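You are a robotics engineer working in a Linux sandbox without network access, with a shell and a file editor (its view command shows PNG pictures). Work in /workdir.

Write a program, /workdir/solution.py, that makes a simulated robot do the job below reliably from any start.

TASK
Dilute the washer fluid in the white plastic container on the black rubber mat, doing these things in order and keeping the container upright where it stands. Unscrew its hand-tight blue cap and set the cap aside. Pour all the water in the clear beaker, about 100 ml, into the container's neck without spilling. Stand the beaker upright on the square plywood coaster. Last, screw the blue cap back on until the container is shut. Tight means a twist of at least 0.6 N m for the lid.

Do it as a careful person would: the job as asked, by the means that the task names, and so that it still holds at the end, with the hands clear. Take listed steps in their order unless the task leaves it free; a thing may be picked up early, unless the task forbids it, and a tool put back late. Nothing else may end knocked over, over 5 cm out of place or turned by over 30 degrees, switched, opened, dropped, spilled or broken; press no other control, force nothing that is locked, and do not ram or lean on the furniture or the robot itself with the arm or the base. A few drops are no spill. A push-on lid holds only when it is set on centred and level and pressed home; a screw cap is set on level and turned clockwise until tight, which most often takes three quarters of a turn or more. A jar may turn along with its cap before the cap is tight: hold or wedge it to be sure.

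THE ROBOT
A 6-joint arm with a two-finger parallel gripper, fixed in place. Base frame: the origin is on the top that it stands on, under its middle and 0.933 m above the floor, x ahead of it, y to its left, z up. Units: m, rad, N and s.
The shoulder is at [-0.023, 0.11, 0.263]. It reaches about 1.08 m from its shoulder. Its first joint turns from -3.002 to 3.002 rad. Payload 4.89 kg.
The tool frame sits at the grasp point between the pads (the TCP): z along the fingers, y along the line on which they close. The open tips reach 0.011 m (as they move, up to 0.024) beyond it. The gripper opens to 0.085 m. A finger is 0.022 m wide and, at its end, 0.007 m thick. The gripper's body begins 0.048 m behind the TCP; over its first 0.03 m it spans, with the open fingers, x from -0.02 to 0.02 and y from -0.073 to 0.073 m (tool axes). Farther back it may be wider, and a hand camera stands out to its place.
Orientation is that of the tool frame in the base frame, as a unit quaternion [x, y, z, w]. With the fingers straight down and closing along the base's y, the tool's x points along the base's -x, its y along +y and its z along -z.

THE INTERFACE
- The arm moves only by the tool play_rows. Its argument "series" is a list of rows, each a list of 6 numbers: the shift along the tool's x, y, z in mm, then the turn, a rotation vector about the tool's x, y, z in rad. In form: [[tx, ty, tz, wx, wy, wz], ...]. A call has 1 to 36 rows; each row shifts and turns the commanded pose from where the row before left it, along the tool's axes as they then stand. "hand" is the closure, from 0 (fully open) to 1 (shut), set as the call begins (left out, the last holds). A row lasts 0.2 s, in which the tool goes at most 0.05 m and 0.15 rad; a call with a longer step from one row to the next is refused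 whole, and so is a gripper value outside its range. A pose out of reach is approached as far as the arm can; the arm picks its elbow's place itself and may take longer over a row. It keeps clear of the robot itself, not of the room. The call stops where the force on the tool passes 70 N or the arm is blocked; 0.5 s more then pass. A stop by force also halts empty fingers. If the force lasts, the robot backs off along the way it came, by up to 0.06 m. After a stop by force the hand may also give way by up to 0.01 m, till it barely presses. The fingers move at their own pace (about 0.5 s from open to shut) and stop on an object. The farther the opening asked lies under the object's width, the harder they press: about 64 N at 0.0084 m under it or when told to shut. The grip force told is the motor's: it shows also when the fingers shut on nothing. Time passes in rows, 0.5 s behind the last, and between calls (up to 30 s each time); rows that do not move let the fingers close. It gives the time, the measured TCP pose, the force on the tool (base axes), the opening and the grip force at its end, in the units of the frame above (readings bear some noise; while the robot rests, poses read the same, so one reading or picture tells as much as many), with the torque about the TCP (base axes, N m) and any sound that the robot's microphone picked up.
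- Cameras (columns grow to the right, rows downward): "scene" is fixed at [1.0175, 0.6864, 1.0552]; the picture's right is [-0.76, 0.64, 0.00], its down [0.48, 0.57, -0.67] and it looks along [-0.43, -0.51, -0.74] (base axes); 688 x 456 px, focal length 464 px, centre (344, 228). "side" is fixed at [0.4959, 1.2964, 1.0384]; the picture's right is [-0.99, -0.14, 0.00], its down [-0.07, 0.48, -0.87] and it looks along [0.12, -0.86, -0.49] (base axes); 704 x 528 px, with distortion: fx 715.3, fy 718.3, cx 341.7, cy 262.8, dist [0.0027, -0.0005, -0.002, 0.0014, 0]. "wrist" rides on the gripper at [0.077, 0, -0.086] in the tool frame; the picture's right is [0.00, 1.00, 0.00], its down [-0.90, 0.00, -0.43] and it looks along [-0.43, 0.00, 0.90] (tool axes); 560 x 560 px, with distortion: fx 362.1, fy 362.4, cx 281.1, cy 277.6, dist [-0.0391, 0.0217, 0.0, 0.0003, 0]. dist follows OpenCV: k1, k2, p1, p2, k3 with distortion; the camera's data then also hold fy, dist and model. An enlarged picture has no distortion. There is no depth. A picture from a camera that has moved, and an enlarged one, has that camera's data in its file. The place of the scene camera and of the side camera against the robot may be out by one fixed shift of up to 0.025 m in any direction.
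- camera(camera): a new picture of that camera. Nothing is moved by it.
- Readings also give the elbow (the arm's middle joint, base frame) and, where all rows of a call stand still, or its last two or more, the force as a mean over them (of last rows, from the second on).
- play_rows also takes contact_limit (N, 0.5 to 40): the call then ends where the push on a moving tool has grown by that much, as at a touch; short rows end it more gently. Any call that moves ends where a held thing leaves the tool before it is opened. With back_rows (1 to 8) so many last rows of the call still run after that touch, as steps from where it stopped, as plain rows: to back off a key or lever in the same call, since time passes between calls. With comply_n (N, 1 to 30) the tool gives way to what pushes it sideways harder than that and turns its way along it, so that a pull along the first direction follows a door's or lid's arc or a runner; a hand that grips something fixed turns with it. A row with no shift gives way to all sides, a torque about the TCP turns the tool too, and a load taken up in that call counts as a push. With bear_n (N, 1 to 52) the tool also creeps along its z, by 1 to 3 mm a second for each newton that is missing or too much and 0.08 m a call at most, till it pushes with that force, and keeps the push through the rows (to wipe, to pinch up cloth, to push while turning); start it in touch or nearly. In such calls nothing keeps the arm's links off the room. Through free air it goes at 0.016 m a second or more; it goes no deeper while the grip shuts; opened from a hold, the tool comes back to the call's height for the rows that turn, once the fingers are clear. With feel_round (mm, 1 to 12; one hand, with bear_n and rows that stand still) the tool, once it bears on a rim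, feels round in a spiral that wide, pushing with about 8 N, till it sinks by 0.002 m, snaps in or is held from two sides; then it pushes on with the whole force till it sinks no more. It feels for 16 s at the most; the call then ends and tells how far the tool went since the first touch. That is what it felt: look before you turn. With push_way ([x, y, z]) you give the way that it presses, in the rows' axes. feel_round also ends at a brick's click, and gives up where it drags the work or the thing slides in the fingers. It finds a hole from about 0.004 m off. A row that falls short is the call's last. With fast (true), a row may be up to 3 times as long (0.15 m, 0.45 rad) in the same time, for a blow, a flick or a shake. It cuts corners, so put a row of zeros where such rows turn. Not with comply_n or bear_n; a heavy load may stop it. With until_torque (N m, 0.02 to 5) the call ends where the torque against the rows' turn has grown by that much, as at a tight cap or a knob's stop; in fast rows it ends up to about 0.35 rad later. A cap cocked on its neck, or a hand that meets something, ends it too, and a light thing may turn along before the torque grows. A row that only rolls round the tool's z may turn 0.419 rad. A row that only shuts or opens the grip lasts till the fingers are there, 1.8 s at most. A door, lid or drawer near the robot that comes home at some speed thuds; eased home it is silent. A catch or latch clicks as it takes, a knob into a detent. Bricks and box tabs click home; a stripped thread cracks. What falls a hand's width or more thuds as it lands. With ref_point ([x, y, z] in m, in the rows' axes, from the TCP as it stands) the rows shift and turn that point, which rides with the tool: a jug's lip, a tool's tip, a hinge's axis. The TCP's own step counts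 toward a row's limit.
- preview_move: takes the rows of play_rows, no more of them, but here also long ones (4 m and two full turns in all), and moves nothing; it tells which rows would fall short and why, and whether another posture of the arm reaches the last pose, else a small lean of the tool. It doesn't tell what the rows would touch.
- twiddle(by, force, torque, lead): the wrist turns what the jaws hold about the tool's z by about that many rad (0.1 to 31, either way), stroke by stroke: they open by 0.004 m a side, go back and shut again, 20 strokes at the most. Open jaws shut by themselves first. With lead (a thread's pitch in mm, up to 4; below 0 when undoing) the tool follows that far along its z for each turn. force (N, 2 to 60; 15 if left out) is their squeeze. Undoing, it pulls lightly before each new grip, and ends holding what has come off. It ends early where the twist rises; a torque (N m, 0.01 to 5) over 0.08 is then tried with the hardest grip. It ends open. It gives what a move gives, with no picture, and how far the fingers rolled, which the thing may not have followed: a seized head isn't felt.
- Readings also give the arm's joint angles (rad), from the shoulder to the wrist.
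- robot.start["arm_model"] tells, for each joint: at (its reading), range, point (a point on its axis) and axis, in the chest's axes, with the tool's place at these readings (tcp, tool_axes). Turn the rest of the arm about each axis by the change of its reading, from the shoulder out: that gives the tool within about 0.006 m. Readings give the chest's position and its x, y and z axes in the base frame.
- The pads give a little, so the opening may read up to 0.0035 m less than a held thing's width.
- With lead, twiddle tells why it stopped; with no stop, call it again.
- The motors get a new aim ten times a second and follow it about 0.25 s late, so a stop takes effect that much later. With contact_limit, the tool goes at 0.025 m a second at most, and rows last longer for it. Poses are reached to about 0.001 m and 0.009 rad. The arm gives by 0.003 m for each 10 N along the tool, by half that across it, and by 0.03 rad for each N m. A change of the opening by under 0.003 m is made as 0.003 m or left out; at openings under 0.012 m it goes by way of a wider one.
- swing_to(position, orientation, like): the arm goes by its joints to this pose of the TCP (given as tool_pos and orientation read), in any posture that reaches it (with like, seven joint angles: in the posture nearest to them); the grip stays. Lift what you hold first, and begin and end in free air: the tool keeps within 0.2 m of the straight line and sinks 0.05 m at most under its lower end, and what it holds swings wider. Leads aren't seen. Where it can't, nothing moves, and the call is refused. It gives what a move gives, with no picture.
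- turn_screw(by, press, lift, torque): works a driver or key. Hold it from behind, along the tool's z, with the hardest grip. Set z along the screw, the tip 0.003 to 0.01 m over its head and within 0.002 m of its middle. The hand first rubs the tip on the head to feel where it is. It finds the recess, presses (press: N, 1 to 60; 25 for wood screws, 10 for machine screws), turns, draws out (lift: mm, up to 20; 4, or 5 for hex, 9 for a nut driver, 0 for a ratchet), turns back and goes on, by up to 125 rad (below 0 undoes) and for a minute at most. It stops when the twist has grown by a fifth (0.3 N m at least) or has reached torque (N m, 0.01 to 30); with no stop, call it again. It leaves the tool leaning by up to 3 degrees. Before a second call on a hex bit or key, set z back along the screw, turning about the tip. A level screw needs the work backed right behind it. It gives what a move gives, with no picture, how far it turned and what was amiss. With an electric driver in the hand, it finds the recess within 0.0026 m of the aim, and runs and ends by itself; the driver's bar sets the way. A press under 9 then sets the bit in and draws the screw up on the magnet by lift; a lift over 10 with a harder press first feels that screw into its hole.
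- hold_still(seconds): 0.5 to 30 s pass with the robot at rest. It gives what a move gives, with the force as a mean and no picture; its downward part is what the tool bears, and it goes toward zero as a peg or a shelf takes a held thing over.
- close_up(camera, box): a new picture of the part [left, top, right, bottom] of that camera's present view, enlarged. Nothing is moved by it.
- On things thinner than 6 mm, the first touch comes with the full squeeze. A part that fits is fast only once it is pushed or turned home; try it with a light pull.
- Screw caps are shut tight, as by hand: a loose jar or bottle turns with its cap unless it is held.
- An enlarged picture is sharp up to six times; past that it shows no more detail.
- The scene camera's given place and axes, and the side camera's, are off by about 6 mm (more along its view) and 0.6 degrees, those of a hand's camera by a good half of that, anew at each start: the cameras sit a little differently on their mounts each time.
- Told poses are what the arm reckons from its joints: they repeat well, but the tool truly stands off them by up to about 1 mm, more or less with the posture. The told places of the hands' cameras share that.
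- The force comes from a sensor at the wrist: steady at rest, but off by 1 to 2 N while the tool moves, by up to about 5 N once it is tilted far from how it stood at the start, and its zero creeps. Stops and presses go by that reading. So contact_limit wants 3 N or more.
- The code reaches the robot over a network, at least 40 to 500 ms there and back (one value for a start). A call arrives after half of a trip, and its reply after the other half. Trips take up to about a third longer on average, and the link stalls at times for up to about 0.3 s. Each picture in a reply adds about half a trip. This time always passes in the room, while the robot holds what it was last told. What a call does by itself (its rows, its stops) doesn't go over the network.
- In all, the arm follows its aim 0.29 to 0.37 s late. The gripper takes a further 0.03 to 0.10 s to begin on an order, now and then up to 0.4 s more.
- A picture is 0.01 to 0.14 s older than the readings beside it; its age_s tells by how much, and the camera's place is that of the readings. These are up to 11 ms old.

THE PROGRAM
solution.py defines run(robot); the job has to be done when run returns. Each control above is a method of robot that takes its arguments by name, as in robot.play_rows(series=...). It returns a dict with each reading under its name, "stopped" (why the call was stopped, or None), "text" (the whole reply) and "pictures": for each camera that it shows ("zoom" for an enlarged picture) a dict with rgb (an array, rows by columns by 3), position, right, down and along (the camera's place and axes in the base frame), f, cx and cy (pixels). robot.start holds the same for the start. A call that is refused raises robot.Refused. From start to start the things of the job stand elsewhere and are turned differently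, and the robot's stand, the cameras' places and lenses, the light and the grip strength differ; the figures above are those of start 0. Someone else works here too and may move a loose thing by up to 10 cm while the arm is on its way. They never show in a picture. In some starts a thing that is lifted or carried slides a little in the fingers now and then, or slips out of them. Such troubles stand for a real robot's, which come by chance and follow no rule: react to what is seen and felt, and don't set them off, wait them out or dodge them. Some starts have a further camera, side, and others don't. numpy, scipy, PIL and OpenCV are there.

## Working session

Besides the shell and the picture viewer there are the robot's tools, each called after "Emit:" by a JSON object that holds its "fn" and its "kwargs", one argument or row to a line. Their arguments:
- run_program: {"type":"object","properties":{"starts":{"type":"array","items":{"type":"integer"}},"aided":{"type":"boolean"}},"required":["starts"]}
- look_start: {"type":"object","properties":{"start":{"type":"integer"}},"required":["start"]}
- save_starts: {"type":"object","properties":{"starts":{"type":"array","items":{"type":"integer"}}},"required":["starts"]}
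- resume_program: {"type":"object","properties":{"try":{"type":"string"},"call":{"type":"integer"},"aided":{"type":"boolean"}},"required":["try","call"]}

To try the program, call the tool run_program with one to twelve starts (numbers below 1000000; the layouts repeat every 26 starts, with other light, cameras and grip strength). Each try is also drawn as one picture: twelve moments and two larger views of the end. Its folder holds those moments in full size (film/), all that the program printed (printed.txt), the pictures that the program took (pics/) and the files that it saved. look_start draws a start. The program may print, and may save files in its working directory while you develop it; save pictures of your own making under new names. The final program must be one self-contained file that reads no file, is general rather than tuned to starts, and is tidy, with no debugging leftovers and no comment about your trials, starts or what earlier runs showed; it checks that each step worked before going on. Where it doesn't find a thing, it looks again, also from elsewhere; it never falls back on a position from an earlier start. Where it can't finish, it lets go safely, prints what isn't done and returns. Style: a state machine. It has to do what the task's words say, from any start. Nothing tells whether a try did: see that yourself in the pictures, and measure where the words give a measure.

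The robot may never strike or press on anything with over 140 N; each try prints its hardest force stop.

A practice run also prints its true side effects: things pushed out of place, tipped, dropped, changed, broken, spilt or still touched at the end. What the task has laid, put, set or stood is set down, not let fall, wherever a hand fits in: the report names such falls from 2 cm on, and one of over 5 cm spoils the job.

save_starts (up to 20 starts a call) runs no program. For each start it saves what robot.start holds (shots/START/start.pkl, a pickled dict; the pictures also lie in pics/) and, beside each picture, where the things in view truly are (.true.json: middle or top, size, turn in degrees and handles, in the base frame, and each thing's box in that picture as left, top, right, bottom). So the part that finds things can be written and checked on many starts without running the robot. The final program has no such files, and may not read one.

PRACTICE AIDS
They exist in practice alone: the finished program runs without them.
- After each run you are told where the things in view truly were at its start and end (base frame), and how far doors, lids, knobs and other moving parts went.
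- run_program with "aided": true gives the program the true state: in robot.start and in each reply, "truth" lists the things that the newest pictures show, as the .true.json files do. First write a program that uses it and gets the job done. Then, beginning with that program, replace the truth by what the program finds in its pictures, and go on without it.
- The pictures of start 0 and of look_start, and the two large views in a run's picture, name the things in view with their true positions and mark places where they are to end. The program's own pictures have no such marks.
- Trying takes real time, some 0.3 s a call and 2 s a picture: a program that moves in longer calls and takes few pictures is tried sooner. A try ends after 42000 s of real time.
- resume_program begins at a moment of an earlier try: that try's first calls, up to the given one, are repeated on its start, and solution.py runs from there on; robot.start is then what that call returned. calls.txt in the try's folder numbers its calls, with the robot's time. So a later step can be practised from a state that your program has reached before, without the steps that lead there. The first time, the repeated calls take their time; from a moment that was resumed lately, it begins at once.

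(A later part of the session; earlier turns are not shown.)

Emit:
{"fn": "run_program", "kwargs": {
  "starts": [10,13,15,17,22,23,24,26,27,36,37,39],
  "aided": true
}}

```text
start 10: the program ran to its end; ended at 407 s after 177 calls; force stops 0; side effects: none; picture: runs/025_start10/film.png
truly, at the start (base frame, m): washer fluid container middle [0.853, 0.286, 0.158], turned -127.0 degrees; water beaker middle [0.764, 0.01, 0.064], turned -108.0 degrees; blank coaster middle [0.354, 0.198, 0.02], turned -89.0 degrees
truly, at the end (base frame, m): washer fluid container middle [0.853, 0.286, 0.158], turned -127.0 degrees; water beaker middle [0.352, 0.198, 0.072], turned 24.0 degrees; blank coaster middle [0.354, 0.198, 0.02], turned -89.0 degrees; lid middle [0.853, 0.286, 0.292], turned -142.0 degrees; rubber work mat middle [0.78, 0.125, 0.008], turned -90.0 degrees
    MOVED water beaker [0.354, 0.196, 0.073] -> [0.352, 0.198, 0.072] 24.0 24.0
The job is done.

start 13: the program ran to its end; ended at 419 s after 178 calls; force stops 0; side effects: none; picture: runs/025_start13/film.png
truly, at the start (base frame, m): washer fluid container middle [0.792, 0.326, 0.158], turned -177.0 degrees; water beaker middle [0.418, -0.031, 0.064], turned -84.0 degrees; blank coaster middle [0.369, 0.26, 0.02], turned 110.0 degrees
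truly, at the end (base frame, m): washer fluid container middle [0.792, 0.326, 0.158], turned -177.0 degrees; water beaker middle [0.369, 0.261, 0.072], turned 175.0 degrees; blank coaster middle [0.369, 0.26, 0.02], turned 110.0 degrees; lid middle [0.792, 0.326, 0.292], turned -164.0 degrees; rubber work mat middle [0.78, 0.175, 0.008], turned -90.0 degrees
The job is done.

start 15: the program ran to its end; ended at 408 s after 176 calls; force stops 0; side effects: none; picture: runs/025_start15/film.png
truly, at the start (base frame, m): washer fluid container middle [0.354, -0.531, 0.158], turned 42.0 degrees; water beaker middle [0.545, -0.491, 0.064], turned -157.0 degrees; blank coaster middle [0.548, -0.79, 0.02], turned -115.0 degrees
truly, at the end (base frame, m): washer fluid container middle [0.354, -0.531, 0.158], turned 42.0 degrees; water beaker middle [0.548, -0.792, 0.072], turned 61.0 degrees; blank coaster middle [0.548, -0.79, 0.02], turned -115.0 degrees; lid middle [0.354, -0.531, 0.292], turned -174.0 degrees
The job is done.

start 17: the program ran to its end; ended at 498 s after 197 calls; force stops 0; side effects: none; picture: runs/025_start17/film.png
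truly, at the start (base frame, m): washer fluid container middle [0.646, -0.214, 0.158], turned 25.0 degrees; water beaker middle [0.89, 0.272, 0.064], turned 52.0 degrees; blank coaster middle [0.98, -0.027, 0.02], turned -81.0 degrees; lid middle [0.646, -0.214, 0.292], turned 25.0 degrees
truly, at the end (base frame, m): washer fluid container middle [0.645, -0.214, 0.158], turned 25.0 degrees; water beaker middle [0.984, -0.031, 0.072], turned 62.0 degrees; blank coaster middle [0.98, -0.027, 0.02], turned -80.0 degrees; lid middle [0.645, -0.214, 0.292], turned -130.0 degrees
TAKE_BEAKER: the beaker has slid in the fingers
The job is done.

start 22: the program ran to its end; ended at 424 s after 174 calls; force stops 0; side effects: none; picture: runs/025_start22/film.png
truly, at the start (base frame, m): washer fluid container middle [0.243, -0.714, 0.158], turned -107.0 degrees; water beaker middle [0.48, -0.555, 0.064], turned -111.0 degrees; blank coaster middle [0.582, -0.686, 0.02], turned -103.0 degrees; lid middle [0.243, -0.714, 0.292], turned -107.0 degrees
truly, at the end (base frame, m): washer fluid container middle [0.243, -0.714, 0.158], turned -107.0 degrees; water beaker middle [0.582, -0.69, 0.072], turned 92.0 degrees; blank coaster middle [0.582, -0.686, 0.02], turned -103.0 degrees; lid middle [0.243, -0.714, 0.292], turned 48.0 degrees
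The job is done.

start 23: the program ran to its end; ended at 485 s after 209 calls; force stops 0; side effects: none; picture: runs/025_start23/film.png
truly, at the start (base frame, m): washer fluid container middle [0.613, -0.238, 0.158], turned -103.0 degrees; water beaker middle [0.7, 0.139, 0.064], turned -179.0 degrees; blank coaster middle [1.056, 0.144, 0.02], turned -20.0 degrees; lid middle [0.613, -0.238, 0.292], turned -103.0 degrees
truly, at the end (base frame, m): washer fluid container middle [0.613, -0.238, 0.158], turned -103.0 degrees; water beaker middle [1.059, 0.144, 0.072], turned -169.0 degrees; blank coaster middle [1.056, 0.143, 0.02], turned -20.0 degrees; lid middle [0.613, -0.238, 0.292], turned -75.0 degrees
SET_CAP_ON: the cap does not go onto the neck
The job is done.

start 24: the program ran to its end; ended at 423 s after 178 calls; force stops 0; side effects: none; picture: runs/025_start24/film.png
truly, at the start (base frame, m): washer fluid container middle [0.72, -0.064, 0.158], turned -120.0 degrees; water beaker middle [0.962, 0.243, 0.064], turned 131.0 degrees; blank coaster middle [1.012, 0.357, 0.02], turned -44.0 degrees
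truly, at the end (base frame, m): washer fluid container middle [0.72, -0.063, 0.158], turned -120.0 degrees; water beaker middle [1.016, 0.357, 0.072], turned -178.0 degrees; blank coaster middle [1.012, 0.357, 0.02], turned -44.0 degrees; lid middle [0.72, -0.063, 0.292], turned -125.0 degrees; rubber work mat middle [0.845, 0.032, 0.008], turned 135.0 degrees
truly, parts that move: tool chest wide drawer slides from 0 (shut) to 330 (open) mm: 0 at the start, 0 to 0 on the way, 0 at the end
The job is done.

start 26: the program ran to its end; ended at 459 s after 178 calls; force stops 0; side effects: none; picture: runs/025_start26/film.png
truly, at the start (base frame, m): washer fluid container middle [0.59, 0.055, 0.158], turned -138.0 degrees; water beaker middle [0.883, 0.225, 0.064], turned 8.0 degrees; blank coaster middle [0.988, 0.153, 0.02], turned 127.0 degrees
truly, at the end (base frame, m): washer fluid container middle [0.59, 0.055, 0.158], turned -138.0 degrees; water beaker middle [0.987, 0.154, 0.072], turned -50.0 degrees; blank coaster middle [0.988, 0.153, 0.02], turned 127.0 degrees; lid middle [0.59, 0.055, 0.292], turned -141.0 degrees
truly, parts that move: tool chest wide drawer slides from 0 (shut) to 330 (open) mm: 0 at the start, 0 to 0 on the way, 0 at the end
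The job is done.

start 27: the program ran to its end; ended at 440 s after 177 calls; force stops 0; side effects: none; picture: runs/025_start27/film.png
truly, at the start (base frame, m): washer fluid container middle [0.222, -0.423, 0.158], turned -60.0 degrees; water beaker middle [0.85, -0.444, 0.064], turned 82.0 degrees; blank coaster middle [0.668, -0.769, 0.02], turned -143.0 degrees; lid middle [0.222, -0.423, 0.292], turned -60.0 degrees
truly, at the end (base frame, m): washer fluid container middle [0.222, -0.423, 0.158], turned -60.0 degrees; water beaker middle [0.669, -0.772, 0.072], turned 89.0 degrees; blank coaster middle [0.668, -0.769, 0.02], turned -143.0 degrees; lid middle [0.222, -0.423, 0.292], turned 64.0 degrees
The job is done.

start 36: the program ran to its end; ended at 420 s after 176 calls; force stops 0; side effects: none; picture: runs/025_start36/film.png
truly, at the start (base frame, m): washer fluid container middle [0.853, 0.286, 0.158], turned -127.0 degrees; water beaker middle [0.764, 0.01, 0.064], turned -108.0 degrees; blank coaster middle [0.354, 0.198, 0.02], turned -89.0 degrees
truly, at the end (base frame, m): washer fluid container middle [0.854, 0.285, 0.158], turned -127.0 degrees; water beaker middle [0.351, 0.198, 0.072], turned 6.0 degrees; blank coaster middle [0.354, 0.198, 0.02], turned -89.0 degrees; lid middle [0.854, 0.285, 0.292], turned -145.0 degrees; rubber work mat middle [0.78, 0.125, 0.008], turned -90.0 degrees
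The job is done.

start 37: the program ran to its end; ended at 638 s after 240 calls; force stops 0; side effects: none; picture: runs/025_start37/film.png
truly, at the start (base frame, m): washer fluid container middle [0.861, 0.23, 0.158], turned 90.0 degrees; water beaker middle [0.58, -0.034, 0.064], turned -20.0 degrees; blank coaster middle [0.469, 0.329, 0.02], turned 50.0 degrees
truly, at the end (base frame, m): washer fluid container middle [0.861, 0.23, 0.158], turned 90.0 degrees; water beaker middle [0.468, 0.33, 0.072], turned -24.0 degrees; blank coaster middle [0.469, 0.329, 0.02], turned 51.0 degrees; lid middle [0.861, 0.23, 0.292], turned 95.0 degrees; rubber work mat middle [0.83, 0.125, 0.008], turned -90.0 degrees
POUR: the arm did not arrive (stopped in row 12: the held thing left the tool; the commanded pose is now the measured one)
TAKE_BEAKER: the beaker has slid in the fingers
FETCH_CAP: the arm did not arrive (stopped in row 8: the held thing left the tool; the commanded pose is now the measured one)
The job is done.

start 39: the program ran to its end; ended at 435 s after 178 calls; force stops 0; side effects: none; picture: runs/025_start39/film.png
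truly, at the start (base frame, m): washer fluid container middle [0.792, 0.326, 0.158], turned -177.0 degrees; water beaker middle [0.418, -0.031, 0.064], turned -84.0 degrees; blank coaster middle [0.369, 0.26, 0.02], turned 110.0 degrees
truly, at the end (base frame, m): washer fluid container middle [0.792, 0.326, 0.158], turned -177.0 degrees; water beaker middle [0.37, 0.26, 0.072], turned 178.0 degrees; blank coaster middle [0.369, 0.26, 0.02], turned 110.0 degrees; lid middle [0.792, 0.326, 0.292], turned -158.0 degrees; rubber work mat middle [0.78, 0.175, 0.008], turned -90.0 degrees
The job is done.
```

```bash
cd /workdir; sed -n '/^TAKE_BEAKER$/,/^SET_CAP_ON/p' runs/025_start37/log.txt | cut -c1-230
```

```text
TAKE_BEAKER
  #74 play_rows t=212 [0.6722, 0.0127, 0.2029] F [-0.6, -2.2, -0.7] M [0.25, 0.04, -0.24] w 0.0851 g 0.0 
    @ BEAKER n=1 0.49 err [ 2.9 -1. ] yaw 2 1.4s
  #77 play_rows t=220 [0.6861, 0.0334, 0.2467] F [-0.2, 0.2, -0.6] M [-0.05, 0.02, -0.01] w 0.0851 g 0.2 
    @ BEAKER n=2 0.80 err [ 3.3 -1.1] yaw 2 1.9s
    @ PLAN pitch 50 spout -37 side -37 None 0.0s
    @ PLAN pitch 50 spout 38 side 38 None 0.0s
    @ PLAN pitch 50 spout -44 side -44 fall 0.011 az 310 0.4s
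  #80 play_rows t=231 [0.6274, -0.0127, 0.1409] F [0.2, -0.5, -1.1] M [0.03, 0.15, -0.06] w 0.0851 g 0.1 
    @ BEAKER n=1 0.48 err [ 2.5 -2.4] yaw -1 0.9s
  #83 play_rows{'contact_limit': 5} t=239 [0.5845, -0.0345, 0.0833] F [0.3, -0.3, -0.8] M [0.02, 0.15, -0.06] w 0.0851 g 0.2 
  #84 play_rows{'hand': 1.0} t=241 [0.585, -0.0343, 0.0838] F [-0.2, -0.5, 2.3] M [0.01, 0.14, -0.1] w 0.0677 g 71.3 mean force: [-0.11, -0.08, 1.53]
  #85 play_rows t=244 [0.5849, -0.034, 0.1332] F [-0.1, -0.2, -3.4] M [-0.03, 0.15, -0.06] w 0.0677 g 71.1 
    @ INHAND 0.59 x [-0.6  1.4  1.7 -0.5] err [ 2.1 -3.1 -1.4] tilt 0/0 0.7s
POUR
  #88 play_rows t=250 [0.671, 0.0188, 0.2321] F [0.7, 2.9, -2.2] M [-0.49, 0.17, 0.03] w 0.0 g 58.0 stopped in row 12: the held thing left the tool; the commanded pose is now the measured one
POUR: the arm did not arrive (stopped in row 12: the held thing left the tool; the commanded pose is now the measured one)
RECOVER
  #89 hold_still{'seconds': 1.0} t=252 [0.6708, 0.0187, 0.2321] F [1.0, 2.9, -1.5] M [-0.42, 0.19, 0.01] w 0.0 g 58.1 mean force: [0.99, 2.85, -1.54]
  #90 play_rows{'contact_limit': 10} t=257 [0.6715, 0.0192, 0.3074] F [1.2, 2.5, -2.0] M [-0.43, 0.24, -0.05] w 0.0 g 57.9 
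  #91 play_rows{'hand': 0.0} t=258 [0.6715, 0.0192, 0.3073] F [1.3, 2.9, -1.8] M [-0.45, 0.25, -0.05] w 0.0851 g 0.1 mean force: [1.34, 2.81, -1.86]
FIND_CAP
  #92 play_rows t=263 [0.7985, 0.1961, 0.4361] F [0.0, 2.7, 0.6] M [-0.32, 0.03, -0.22] w 0.0851 g 0.0 
    @ CAP n=1 0.28 None 0.2s
    @ NECK n=1 0.79 err [ 2.3 -2. ] yaw 90 0.2s
  #95 play_rows t=269 [0.8266, -0.043, 0.2484] F [0.3, 1.7, 0.3] M [-0.23, 0.06, -0.05] w 0.0851 g 0.1 
    @ CAP n=1 0.75 err [ 2.2 -2. ] yaw 111 0.2s
TAKE_BEAKER
  #98 play_rows t=275 [0.7204, -0.0759, 0.2017] F [-1.0, -2.7, 0.8] M [0.3, -0.15, -0.12] w 0.0851 g 0.0 
    @ BEAKER n=1 0.51 err [ 3.5 -1.2] yaw 4 1.3s
  #101 play_rows t=282 [0.6554, -0.1381, 0.2484] F [-0.6, -2.4, 1.4] M [0.24, -0.08, -0.03] w 0.0851 g 0.0 
    @ BEAKER n=2 0.73 err [ 3.2 -1.3] yaw -0 1.6s
    @ PLAN pitch 50 spout -6 side -6 None 0.0s
    @ PLAN pitch 60 spout 1 side 1 None 0.0s
    @ PLAN pitch 60 spout -14 side -14 None 0.0s
    @ PLAN pitch 50 spout -14 side -14 None 0.0s
    @ PLAN pitch 60 spout -29 side -29 None 0.0s
    @ PLAN pitch 60 spout -44 side -44 None 0.0s
    @ PLAN pitch 50 spout 69 side 69 None 0.0s
    @ PLAN pitch 50 spout 61 side 61 fall 0.011 az 130 0.4s
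  #104 play_rows t=293 [0.6754, -0.0975, 0.1947] F [-1.2, -3.8, 1.5] M [0.35, -0.19, -0.21] w 0.0851 g 0.1 
  #105 play_rows t=300 [0.6833, -0.0495, 0.1417] F [-1.5, -4.6, 0.9] M [0.41, -0.23, -0.42] w 0.0851 g 0.1 
    @ BEAKER n=1 0.41 err [ 1.2 -0. ] yaw 1 1.1s
  #108 play_rows{'contact_limit': 5} t=308 [0.6507, -0.0149, 0.0843] F [-1.3, -4.7, 1.3] M [0.39, -0.22, -0.4] w 0.0851 g 0.1 
  #109 play_rows{'hand': 1.0} t=310 [0.6502, -0.0149, 0.0847] F [-1.3, -4.5, 1.6] M [0.37, -0.23, -0.41] w 0.07 g 71.4 mean force: [-1.08, -4.88, 1.65]
  #110 play_rows t=312 [0.6498, -0.0148, 0.134] F [-1.6, -4.5, -1.2] M [0.4, -0.21, -0.44] w 0.0703 g 72.1 
    @ INHAND 0.83 x [ -1.4   0.  -28.2  -0.8] err [ 4.3  1.6 -1.3] tilt 0/0 0.6s
TAKE_BEAKER: the beaker has slid in the fingers
RECOVER
  #113 hold_still{'seconds': 1.0} t=317 [0.6498, -0.0148, 0.1339] F [-1.6, -4.5, -1.4] M [0.4, -0.19, -0.43] w 0.0703 g 71.7 mean force: [-1.71, -4.47, -1.25]
PARK_BEAKER
  #115 play_rows{'contact_limit': 4} t=322 [0.6498, -0.0149, 0.114] F [-1.8, -4.3, 1.4] M [0.37, -0.21, -0.43] w 0.0703 g 71.7 stopped in row 11: the force on the tool changed by as much as was asked; the commanded pose now lies o
  #116 play_rows t=324 [0.6499, -0.0149, 0.114] F [-3.2, -3.1, 4.0] M [0.34, -0.16, -0.41] w 0.0703 g 71.8 
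    @ TOUCH 1.8 0.0s
  #118 play_rows{'hand': 0.0} t=328 [0.6498, -0.0149, 0.1139] F [-1.6, -4.3, 1.1] M [0.37, -0.22, -0.4] w 0.0851 g 0.1 mean force: [-1.89, -4.18, 1.07]
  #119 play_rows t=331 [0.6839, -0.0501, 0.1697] F [-1.7, -4.3, 0.8] M [0.36, -0.2, -0.43] w 0.0851 g 0.1 
TAKE_BEAKER
  #120 play_rows t=334 [0.6624, -0.0599, 0.2816] F [-0.5, -2.3, 0.5] M [0.29, -0.08, -0.15] w 0.0851 g 0.0 
    @ BEAKER n=1 0.42 err [ 2.7 -1.2] yaw -2 1.6s
  #123 play_rows t=341 [0.672, -0.0089, 0.2847] F [-0.4, -0.6, -0.1] M [0.07, -0.04, -0.03] w 0.0851 g 0.1 
    @ BEAKER n=2 0.63 err [ 3.  -1.2] yaw -2 2.1s
    @ PLAN pitch 50 spout -5 side -5 None 0.0s
    @ PLAN pitch 60 spout 3 side 3 None 0.0s
    @ PLAN pitch 60 spout -12 side -12 None 0.0s
    @ PLAN pitch 50 spout -12 side -12 None 0.0s
    @ PLAN pitch 60 spout -27 side -27 None 0.0s
    @ PLAN pitch 60 spout -42 side -42 None 0.0s
    @ PLAN pitch 60 spout -57 side -57 None 0.0s
    @ PLAN pitch 50 spout 63 side 63 fall 0.011 az 130 0.4s
  #126 play_rows t=349 [0.6833, -0.0497, 0.1414] F [-1.8, -4.4, 1.3] M [0.36, -0.25, -0.42] w 0.0851 g 0.0 
    @ BEAKER n=1 0.43 err [ 1.9 -0.3] yaw 1 1.0s
  #129 play_rows{'contact_limit': 5} t=357 [0.6495, -0.0146, 0.0833] F [-1.7, -4.7, 0.9] M [0.42, -0.23, -0.44] w 0.0851 g 0.0 
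  #130 play_rows{'hand': 1.0} t=359 [0.6496, -0.0151, 0.0838] F [-1.6, -4.6, 1.4] M [0.37, -0.22, -0.39] w 0.07 g 71.3 mean force: [-1.49, -4.63, 1.5]
  #131 play_rows t=362 [0.6495, -0.015, 0.1333] F [-1.8, -4.1, -1.1] M [0.35, -0.23, -0.43] w 0.07 g 71.0 
    @ INHAND 0.73 x [-0.5  0.1  1.4  0. ] err [ 3.7  1.1 -1.3] tilt 0/0 0.5s
POUR
  #134 play_rows t=370 [0.9039, 0.1549, 0.456] F [-1.3, -1.4, -0.4] M [0.0, -0.07, 0.0] w 0.07 g 70.2 
    @ NECK n=1 0.81 err [1.1 0.3] yaw 90 0.2s
    @ INHAND 0.61 x [ 0.9 -1.   0.1 -2. ] err [ 1.1  2.8 -1.9] tilt 2/3 0.5s
    @ PLAN pitch 52 spout 63 side 63 fall 0.012 az 140 0.0s
  #139 play_rows t=378 [0.8973, 0.1982, 0.3915] F [-1.3, -2.9, -0.1] M [0.12, -0.13, -0.05] w 0.07 g 70.3 
  #141 play_rows t=385 [0.9027, 0.1932, 0.3442] F [-0.7, 1.6, -0.9] M [-0.19, 0.04, -0.12] w 0.07 g 70.0 
    @ INHAND 0.66 x [ 1.  -0.2 -1.6 -0.8] err [0.5 3.2 0.8] tilt 47/46 0.7s
  #144 play_rows t=390 [0.8999, 0.1948, 0.3412] F [-0.2, 2.2, -1.2] M [-0.22, 0.09, -0.19] w 0.07 g 70.5 
  #145 play_rows t=399 [0.8778, 0.2138, 0.3537] F [0.4, 5.2, -1.4] M [-0.09, -0.04, -0.7] w 0.0696 g 68.6 
  #146 hold_still{'seconds': 2.0} t=402 [0.8777, 0.2137, 0.3537] F [0.2, 5.3, -1.4] M [-0.09, -0.04, -0.71] w 0.0696 g 68.1 mean force: [0.35, 5.24, -1.39]
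  #147 play_rows t=408 [0.8972, 0.1969, 0.3909] F [-1.3, -3.8, 1.0] M [0.2, -0.11, -0.05] w 0.0696 g 68.2 
  #148 hold_still{'seconds': 2.0} t=411 [0.8972, 0.1971, 0.3908] F [-1.4, -3.8, 1.0] M [0.2, -0.11, -0.05] w 0.0696 g 67.6 mean force: [-1.44, -3.73, 0.95]
    @ WEIGHT [-0.02 -0.57  0.92] 0.9s
STAND_BEAKER
  #149 play_rows t=416 [0.6143, 0.2792, 0.2715] F [-1.7, -4.7, 0.7] M [0.35, -0.24, -0.31] w 0.0696 g 68.0 
    @ COASTER n=1 0.85 err [1.2 0.1] yaw -179 0.3s
    @ INHAND 0.59 x [ 3.3 -0.2 -0.1  2.5] err [-2.7  2.3  1.9] tilt 0/6 0.5s
  #154 play_rows t=425 [0.4699, 0.3233, 0.1427] F [-2.1, -3.7, 0.9] M [0.2, -0.22, -0.21] w 0.0696 g 67.9 
    @ COASTER n=1 0.69 err [1.5 0.3] yaw -179 0.2s
    @ INHAND 0.57 x [ 4.1 -0.6  2.1 -4. ] err [-0.3  2.4 -0. ] tilt 5/7 0.5s
  #160 play_rows{'contact_limit': 4} t=438 [0.4699, 0.328, 0.0916] F [-1.7, -3.4, 2.3] M [0.18, -0.19, -0.15] w 0.0696 g 67.9 stopped in row 21: the force on the tool changed by as much as was asked; the commanded pose now lies on
  #161 play_rows t=440 [0.4699, 0.328, 0.0915] F [-1.7, -3.1, 4.7] M [0.11, -0.14, -0.14] w 0.0696 g 68.0 
    @ TOUCH 1.5 0.0s
  #163 play_rows{'hand': 0.0} t=443 [0.4698, 0.3281, 0.0895] F [-1.7, -3.6, 2.0] M [0.22, -0.2, -0.15] w 0.0851 g 0.1 mean force: [-1.81, -3.3, 2.66]
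  #164 play_rows t=446 [0.471, 0.2847, 0.1512] F [-1.5, -3.6, 1.5] M [0.25, -0.16, -0.16] w 0.0851 g 0.1 
CHECK_BEAKER
  #165 play_rows t=452 [0.518, 0.2392, 0.2118] F [-1.9, -3.6, 2.0] M [0.17, -0.19, -0.2] w 0.0851 g 0.0 
    @ BEAKER n=1 0.56 err [ 3.  -1.6] yaw -2 0.8s
    @ COASTER n=1 0.84 err [ 1.5 -1.7] yaw -180 0.5s
FETCH_CAP
  #168 play_rows t=463 [0.7299, -0.028, 0.2155] F [0.4, 1.9, 0.2] M [-0.26, 0.09, -0.09] w 0.0851 g 0.0 
    @ CAP n=1 0.78 err [ 2.1 -1.7] yaw 111 0.1s
  #171 play_rows t=468 [0.8417, -0.0575, 0.0916] F [-0.2, 0.0, 0.6] M [-0.01, -0.02, -0.01] w 0.0851 g 0.0 
    @ CAP n=1 0.81 err [ 1.4 -1. ] yaw 111 0.2s
  #174 play_rows{'contact_limit': 6} t=474 [0.8409, -0.0573, 0.0409] F [-0.6, 0.0, 0.5] M [-0.01, -0.08, 0.02] w 0.0851 g 0.1 
  #176 play_rows{'hand': 1.0} t=478 [0.841, -0.0574, 0.0416] F [0.3, -0.9, 2.7] M [0.0, -0.09, 0.0] w 0.0472 g 70.9 mean force: [-0.26, -0.18, 2.05]
  #177 play_rows t=480 [0.8406, -0.057, 0.0866] F [-0.2, 0.0, -0.1] M [-0.02, -0.02, -0.02] w 0.0 g 56.4 stopped in row 8: the held thing left the tool; the commanded pose is now the measured one
FETCH_CAP: the arm did not arrive (stopped in row 8: the held thing left the tool; the commanded pose is now the measured one)
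RECOVER
  #178 hold_still{'seconds': 1.0} t=482 [0.8406, -0.057, 0.0865] F [-0.1, -0.2, 0.0] M [0.03, 0.0, -0.02] w 0.0 g 55.8 mean force: [-0.19, -0.01, -0.05]
  #179 play_rows{'contact_limit': 10} t=487 [0.8403, -0.0567, 0.1613] F [-0.3, -0.3, 0.2] M [0.04, -0.02, -0.02] w 0.0 g 56.2 
  #180 play_rows{'hand': 0.0} t=488 [0.8403, -0.0567, 0.1611] F [-0.4, -0.4, 0.1] M [0.05, -0.03, -0.02] w 0.0851 g 0.1 mean force: [-0.44, -0.34, 0.11]
FIND_CAP
  #181 play_rows t=492 [0.793, 0.1913, 0.3889] F [-0.7, -1.2, 1.4] M [0.09, -0.08, -0.02] w 0.0851 g 0.1 
    @ CAP n=1 0.20 None 0.1s
    @ NECK n=1 0.63 err [ 0.9 -1. ] yaw 90 0.1s
  #184 play_rows t=499 [0.7579, 0.0235, 0.2147] F [0.7, 2.5, -0.3] M [-0.33, 0.12, -0.08] w 0.0851 g 0.1 
    @ CAP n=1 0.77 err [ 1.7 -1.7] yaw 106 0.3s
FETCH_CAP
  #187 play_rows t=503 [0.7613, 0.0255, 0.215] F [0.5, 2.6, -0.5] M [-0.36, 0.07, -0.07] w 0.0851 g 0.1 
    @ CAP n=1 0.76 err [ 1.5 -1.5] yaw 106 0.2s
  #190 play_rows t=508 [0.8437, -0.0546, 0.0902] F [-0.5, 0.1, 0.3] M [-0.03, -0.06, 0.0] w 0.0851 g 0.1 
    @ CAP n=1 0.81 err [ 1.  -0.7] yaw 106 0.2s
  #193 play_rows{'contact_limit': 6} t=514 [0.8434, -0.0546, 0.0411] F [-0.4, 0.0, 0.6] M [0.0, -0.04, 0.01] w 0.0851 g 0.0 
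  #195 play_rows{'hand': 1.0} t=518 [0.8435, -0.0547, 0.0416] F [-0.7, 0.7, 2.7] M [-0.05, -0.05, 0.0] w 0.0472 g 70.6 mean force: [-0.83, 0.06, 2.2]
  #196 play_rows t=521 [0.8429, -0.0545, 0.0909] F [-0.3, -0.2, 0.1] M [0.03, -0.02, -0.02] w 0.0472 g 70.6 
SET_CAP_ON
```

```bash
cd /workdir; sed -n '/^FETCH_CAP$/,/^SCREW_DOWN/p' runs/025_start23/log.txt | cut -c1-400; echo; sed -n '/^TAKE_BEAKER$/,/^STAND_BEAKER/p' runs/025_start17/log.txt | cut -c1-230
```

```text
FETCH_CAP
  #122 play_rows t=298 [0.8831, 0.0366, 0.2019] F [0.2, -0.6, 0.7] M [0.08, 0.02, 0.0] w 0.0853 g 0.0 
    @ CAP n=1 0.66 err [ 0.8 -0.5] yaw -97 0.2s
  #125 play_rows t=302 [0.8748, 0.0377, 0.0909] F [0.8, -1.1, 0.6] M [0.13, 0.12, -0.01] w 0.0853 g 0.1 
    @ CAP n=1 0.74 err [ 0.7 -0.8] yaw -97 0.1s
  #128 play_rows{'contact_limit': 6} t=307 [0.8742, 0.0375, 0.0407] F [0.6, -1.1, 1.2] M [0.13, 0.09, 0.01] w 0.0853 g 0.2 
  #130 play_rows{'hand': 1.0} t=310 [0.8743, 0.0375, 0.0411] F [0.2, -1.0, 1.6] M [0.11, 0.05, 0.02] w 0.0477 g 62.4 mean force: [0.39, -0.87, 1.43]
  #131 play_rows t=313 [0.8745, 0.037, 0.0904] F [0.6, -0.5, 0.3] M [0.07, 0.11, -0.03] w 0.0477 g 62.8 
SET_CAP_ON
  #132 play_rows t=317 [0.6903, -0.1544, 0.3644] F [1.9, -1.2, 1.4] M [0.18, 0.24, -0.09] w 0.0477 g 61.9 
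    @ NECK n=1 0.61 err [ 1.6 -1.3] yaw -78 0.1s
  #135 play_rows t=321 [0.614, -0.2399, 0.3589] F [1.0, -0.5, 0.3] M [0.05, 0.17, -0.01] w 0.0477 g 62.7 
    @ CAPSLIDE 0.55 [-2.  0. -0.] true [-0.  -0.2 -0.2] 0.0s
  #139 play_rows{'contact_limit': 4} t=327 [0.6138, -0.2398, 0.3243] F [0.4, -0.2, 1.8] M [0.0, 0.04, 0.0] w 0.0477 g 61.8 stopped in row 16: the force on the tool changed by as much as was asked; the commanded pose now lies on the row's line, as far along as the tool got
  #140 play_rows t=329 [0.6138, -0.2398, 0.3243] F [-0.1, -0.2, 5.4] M [0.07, 0.15, -0.01] w 0.0477 g 61.9 
    @ TOUCH 15.3 0.0s
  #142 play_rows{'bear_n': 10, 'feel_round': 5} t=336 [0.6132, -0.2342, 0.3242] F [3.1, -1.0, 2.1] M [0.26, 0.07, 0.0] w 0.0477 g 62.0 mean force: [-1.2, -1.43, 8.27] | the tool went since the first touch: [-0.0008, 0.0058, 0.0] | stopped in row 3: it sank and bears again, or is held from two sides; the commanded pose is now the measured one
SET_CAP_ON: the cap does not go onto the neck
RECOVER
  #143 hold_still{'seconds': 1.0} t=337 [0.6131, -0.2346, 0.3242] F [3.4, -1.0, 1.8] M [0.18, 0.1, 0.01] w 0.0477 g 62.5 mean force: [3.32, -1.1, 1.69]
SET_CAP_ASIDE
  #144 play_rows t=340 [0.6125, -0.2345, 0.3739] F [0.1, -0.7, 0.0] M [0.07, 0.02, -0.03] w 0.0477 g 62.1 
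  #145 play_rows t=345 [0.7765, 0.1354, 0.09] F [0.2, -1.5, 0.2] M [0.2, 0.06, 0.01] w 0.0477 g 62.1 
  #147 play_rows{'contact_limit': 4} t=351 [0.7768, 0.1356, 0.0411] F [1.4, -1.1, 0.8] M [0.15, 0.16, 0.01] w 0.0477 g 62.4 stopped in row 21: the force on the tool changed by as much as was asked; the commanded pose now lies on the row's line, as far along as the tool got
  #148 play_rows t=353 [0.7769, 0.1356, 0.0411] F [0.0, -1.8, 4.8] M [0.22, 0.19, 0.01] w 0.0477 g 62.4 
    @ TOUCH 0.1 0.0s
  #150 play_rows{'hand': 0.224} t=356 [0.777, 0.1356, 0.041] F [1.0, -1.6, 0.2] M [0.21, 0.16, 0.0] w 0.0663 g 0.0 mean force: [0.98, -1.25, 0.42]
  #151 play_rows t=358 [0.777, 0.1356, 0.0891] F [0.7, -0.6, -0.3] M [0.05, 0.13, -0.02] w 0.0663 g 0.0 
  #152 play_rows{'hand': 0.0} t=359 [0.7771, 0.1357, 0.0891] F [0.7, -1.1, -0.4] M [0.13, 0.13, -0.02] w 0.0853 g 0.2 mean force: [0.63, -1.09, -0.21]
    @ CAP n=1 0.77 err [ 1.3 -1.2] yaw -52 0.2s
FETCH_CAP
  #155 play_rows t=364 [0.7813, 0.132, 0.2021] F [0.8, -0.8, -0.1] M [0.1, 0.13, 0.02] w 0.0853 g 0.1 
    @ CAP n=1 0.67 err [ 1.3 -1.2] yaw -52 0.2s
  #158 play_rows t=368 [0.778, 0.1351, 0.0906] F [0.7, -0.9, 1.0] M [0.11, 0.12, 0.02] w 0.0853 g 0.1 
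    @ CAP n=1 0.76 err [ 1.6 -1.3] yaw -52 0.1s
  #161 play_rows{'contact_limit': 6} t=372 [0.7786, 0.135, 0.041] F [0.6, -1.0, 0.6] M [0.14, 0.1, 0.0] w 0.0853 g 0.0 
  #163 play_rows{'hand': 1.0} t=376 [0.7786, 0.1351, 0.0413] F [1.4, -0.7, 0.6] M [0.08, 0.2, 0.02] w 0.0471 g 65.7 mean force: [0.99, -0.91, 0.77]
  #164 play_rows t=378 [0.7784, 0.1352, 0.0903] F [0.7, -0.9, 0.1] M [0.11, 0.12, -0.01] w 0.0471 g 66.0 
SET_CAP_ON
  #165 play_rows t=382 [0.6895, -0.1535, 0.364] F [2.3, -0.2, 0.9] M [0.04, 0.3, -0.08] w 0.0471 g 66.5 
    @ NECK n=1 0.61 err [ 1.4 -1.5] yaw -78 0.2s
  #168 play_rows t=387 [0.6132, -0.2394, 0.3584] F [0.3, -0.4, -0.4] M [0.05, 0.08, -0.01] w 0.0471 g 66.6 
    @ CAPSLIDE 0.63 [-0.7  0.   0.1] true [0.4 0.3 0.4] 0.0s
  #172 play_rows{'contact_limit': 4} t=393 [0.6134, -0.2393, 0.3239] F [1.0, -0.9, 1.5] M [0.06, 0.11, 0.01] w 0.0471 g 66.2 stopped in row 16: the force on the tool changed by as much as was asked; the commanded pose now lies on the row's line, as far along as the tool got
  #173 play_rows t=395 [0.6134, -0.2393, 0.3238] F [0.4, -0.9, 5.6] M [0.18, 0.1, 0.02] w 0.0471 g 65.8 
    @ TOUCH 14.9 0.0s
  #175 play_rows{'bear_n': 10, 'feel_round': 5} t=400 [0.6136, -0.2381, 0.3086] F [0.2, -0.2, 1.8] M [0.02, -0.01, -0.03] w 0.0471 g 66.2 mean force: [0.71, -0.65, 6.37] | the tool went since the first touch: [0.0, 0.0013, -0.0153] | stopped in row 3: it sank and bears again, or is held from two sides; the commanded pose is now the measured one
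  #176 play_rows{'hand': 0.224} t=401 [0.6136, -0.2381, 0.3086] F [0.1, -0.2, 0.2] M [0.02, 0.01, 0.0] w 0.0657 g 0.1 mean force: [0.17, -0.54, 0.54]
  #177 play_rows t=404 [0.6132, -0.238, 0.3583] F [0.1, -0.8, 0.4] M [0.11, 0.02, -0.02] w 0.066 g 0.1 
SCREW_DOWN

TAKE_BEAKER
  #73 play_rows t=191 [0.773, 0.2663, 0.2541] F [-2.2, 0.4, 0.0] M [-0.1, -0.27, -0.13] w 0.0851 g 0.0 
    @ BEAKER n=1 0.52 err [-1.  -0.5] yaw 1 0.8s
  #76 play_rows t=196 [0.761, 0.3397, 0.2336] F [-2.6, -0.5, 0.2] M [0.02, -0.31, 0.07] w 0.0851 g 0.1 
    @ BEAKER n=2 0.86 err [-1.3 -0.2] yaw 0 2.0s
    @ PLAN pitch 50 spout -63 side -63 fall 0.011 az 220 0.4s
  #79 play_rows t=206 [0.8399, 0.3482, 0.2213] F [-1.4, -0.8, 0.6] M [0.1, -0.14, 0.13] w 0.0851 g 0.0 
  #80 play_rows t=211 [0.8671, 0.317, 0.1403] F [-1.4, -1.1, -0.3] M [0.11, -0.19, 0.17] w 0.0851 g 0.0 
    @ BEAKER n=1 0.53 err [ 0.4 -1.1] yaw -26 1.1s
  #83 play_rows{'contact_limit': 5} t=219 [0.8872, 0.274, 0.0835] F [-0.9, -0.7, -0.4] M [0.05, -0.14, 0.11] w 0.0851 g 0.1 
  #84 play_rows{'hand': 1.0} t=221 [0.8879, 0.274, 0.0843] F [-1.4, -0.4, 2.5] M [0.11, -0.16, 0.17] w 0.07 g 60.7 mean force: [-1.66, -0.95, 2.1]
  #85 play_rows t=224 [0.8881, 0.2739, 0.1333] F [-1.1, -1.0, -2.2] M [0.11, -0.15, 0.11] w 0.0703 g 60.4 
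    @ INHAND 0.79 x [  0.5  -1.6 -13.9   0.2] err [ 2.1 -0.5 -1.9] tilt 0/0 0.6s
TAKE_BEAKER: the beaker has slid in the fingers
RECOVER
  #88 hold_still{'seconds': 1.0} t=228 [0.8881, 0.2739, 0.1332] F [-1.0, -1.0, -2.1] M [0.1, -0.14, 0.1] w 0.0703 g 60.9 mean force: [-1.12, -0.87, -2.17]
PARK_BEAKER
  #90 play_rows{'contact_limit': 4} t=233 [0.8879, 0.2731, 0.0999] F [-1.1, -1.4, -1.9] M [0.17, -0.14, 0.14] w 0.0703 g 61.1 stopped in row 15: the force on the tool changed by as much as was asked; the commanded pose now lies on
  #91 play_rows t=235 [0.8875, 0.2738, 0.0996] F [-1.2, -1.8, 2.5] M [0.12, -0.07, 0.04] w 0.0703 g 60.9 
    @ TOUCH 2.0 0.0s
  #93 play_rows{'hand': 0.0} t=238 [0.8875, 0.2738, 0.0996] F [-0.2, -0.8, 0.1] M [0.11, -0.05, 0.06] w 0.0851 g 0.0 mean force: [-0.32, -0.93, 0.3]
  #94 play_rows t=242 [0.8667, 0.3173, 0.1555] F [-0.7, -1.3, -0.6] M [0.09, -0.14, 0.09] w 0.0851 g 0.1 
TAKE_BEAKER
  #95 play_rows t=244 [0.8578, 0.2752, 0.2352] F [-0.3, -0.9, -0.8] M [0.09, -0.04, 0.01] w 0.0851 g 0.0 
    @ BEAKER n=1 0.52 err [-1.1  0.6] yaw 1 1.7s
  #98 play_rows t=252 [0.8689, 0.2459, 0.235] F [-0.6, -0.5, 0.3] M [0.07, -0.07, 0.03] w 0.0851 g 0.2 
    @ BEAKER n=2 0.84 err [-1.2  0.6] yaw 1 2.8s
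    @ PLAN pitch 50 spout -63 side -63 fall 0.011 az 220 0.4s
  #101 play_rows t=261 [0.865, 0.3148, 0.141] F [-1.3, -1.5, 0.7] M [0.22, -0.15, 0.18] w 0.0851 g 0.1 
    @ BEAKER n=1 0.52 err [-0.3 -0.4] yaw -21 1.6s
  #104 play_rows{'contact_limit': 5} t=269 [0.8859, 0.2709, 0.0836] F [-1.2, -0.7, -0.9] M [0.0, -0.19, 0.15] w 0.0851 g 0.0 
  #105 play_rows{'hand': 1.0} t=271 [0.8864, 0.2715, 0.0846] F [-0.6, -1.4, 2.2] M [-0.05, -0.18, 0.09] w 0.07 g 60.8 mean force: [-0.8, -0.94, 1.41]
  #106 play_rows t=274 [0.8856, 0.2716, 0.1334] F [-1.6, -1.2, -2.2] M [0.14, -0.21, 0.16] w 0.07 g 60.1 
    @ INHAND 0.78 x [-1.7 -1.9  0.9 -0.8] err [ 2.6  0.6 -1.1] tilt 1/1 0.7s
POUR
  #109 play_rows t=283 [0.6272, -0.153, 0.429] F [1.5, 0.4, -2.1] M [0.0, 0.18, -0.03] w 0.07 g 61.3 
    @ NECK n=1 0.80 err [-2.7 -1.6] yaw 155 0.2s
    @ INHAND 0.69 x [ 1.9  0.2 -1.2 -0.5] err [-0.8 -1.8 -1.3] tilt 2/3 0.5s
    @ PLAN pitch 51 spout -63 side -63 fall 0.012 az 220 0.1s
  #114 play_rows t=293 [0.6798, -0.1837, 0.3908] F [-0.3, -1.3, -2.3] M [0.13, -0.06, 0.05] w 0.07 g 60.9 
  #116 play_rows t=299 [0.6841, -0.1797, 0.3443] F [-2.0, -0.4, -0.6] M [0.02, -0.08, 0.11] w 0.07 g 61.0 
    @ INHAND 0.69 x [ 0.5 -1.  -2.6 -3. ] err [ 0.7 -0.5 -1.6] tilt 47/46 0.5s
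  #119 play_rows t=304 [0.6833, -0.1836, 0.3433] F [-2.3, -0.6, -1.7] M [0.0, -0.18, 0.12] w 0.07 g 60.5 
  #120 play_rows t=312 [0.6603, -0.2032, 0.358] F [-2.1, 0.3, 0.7] M [-0.12, 0.19, -0.04] w 0.07 g 58.8 
  #121 hold_still{'seconds': 2.0} t=315 [0.6604, -0.2032, 0.3579] F [-2.0, 0.4, 0.8] M [-0.12, 0.2, -0.06] w 0.07 g 58.8 mean force: [-2.0, 0.41, 0.99]
  #122 play_rows t=321 [0.6813, -0.1851, 0.3946] F [-0.1, -1.3, -1.2] M [0.16, -0.03, 0.03] w 0.0696 g 58.9 
  #123 hold_still{'seconds': 2.0} t=324 [0.6813, -0.1851, 0.3946] F [-0.1, -1.4, -1.3] M [0.15, -0.04, 0.03] w 0.0696 g 57.8 mean force: [-0.22, -1.28, -1.31]
    @ WEIGHT [ 0.03 -0.05  0.98] 0.8s
STAND_BEAKER
```

```bash
cd /workdir/dev; ls; cat mk.sh; wc -l p*.py
```

```text
cal.pkl
data.py
dbg.py
ksim.py
load.py
mats.pkl
mk.sh
mont.py
old
p0_head.py
p1_model.py
p2_plan.py
p3_view.py
p4_find.py
p4_glass.py
p5_motion.py
p6_job.py
p7_states.py
stub.py
sub.py
t_all.py
t_all2.py
t_bk.py
t_bk2.py
t_bk3.py
t_cal.py
t_cal2.py
t_ci.py
t_co.py
t_co2.py
t_fil.py
t_ih.py
t_ih2.py
t_ih3.py
t_ih4.py
t_ih5.py
t_ih6.py
t_mat.py
t_neck.py
t_neck2.py
t_rim.py
t_shape.py
t_survey.py
util.py
x1.py
x2.py
x3.py
x4.py
x5.py
x6.py
#!/bin/bash
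# no argument: the final file; with extras: a development build
cd /workdir/dev
if [ $# = 0 ]; then cat p[0-9]_*.py | grep -v "global DBG" > ../solution.py; else cat p[0-9]_*.py "$@" > ../solution.py; fi
  120 p0_head.py
  194 p1_model.py
  244 p2_plan.py
  194 p3_view.py
  142 p4_find.py
   93 p4_glass.py
  121 p5_motion.py
  332 p6_job.py
  334 p7_states.py
 1774 total
```

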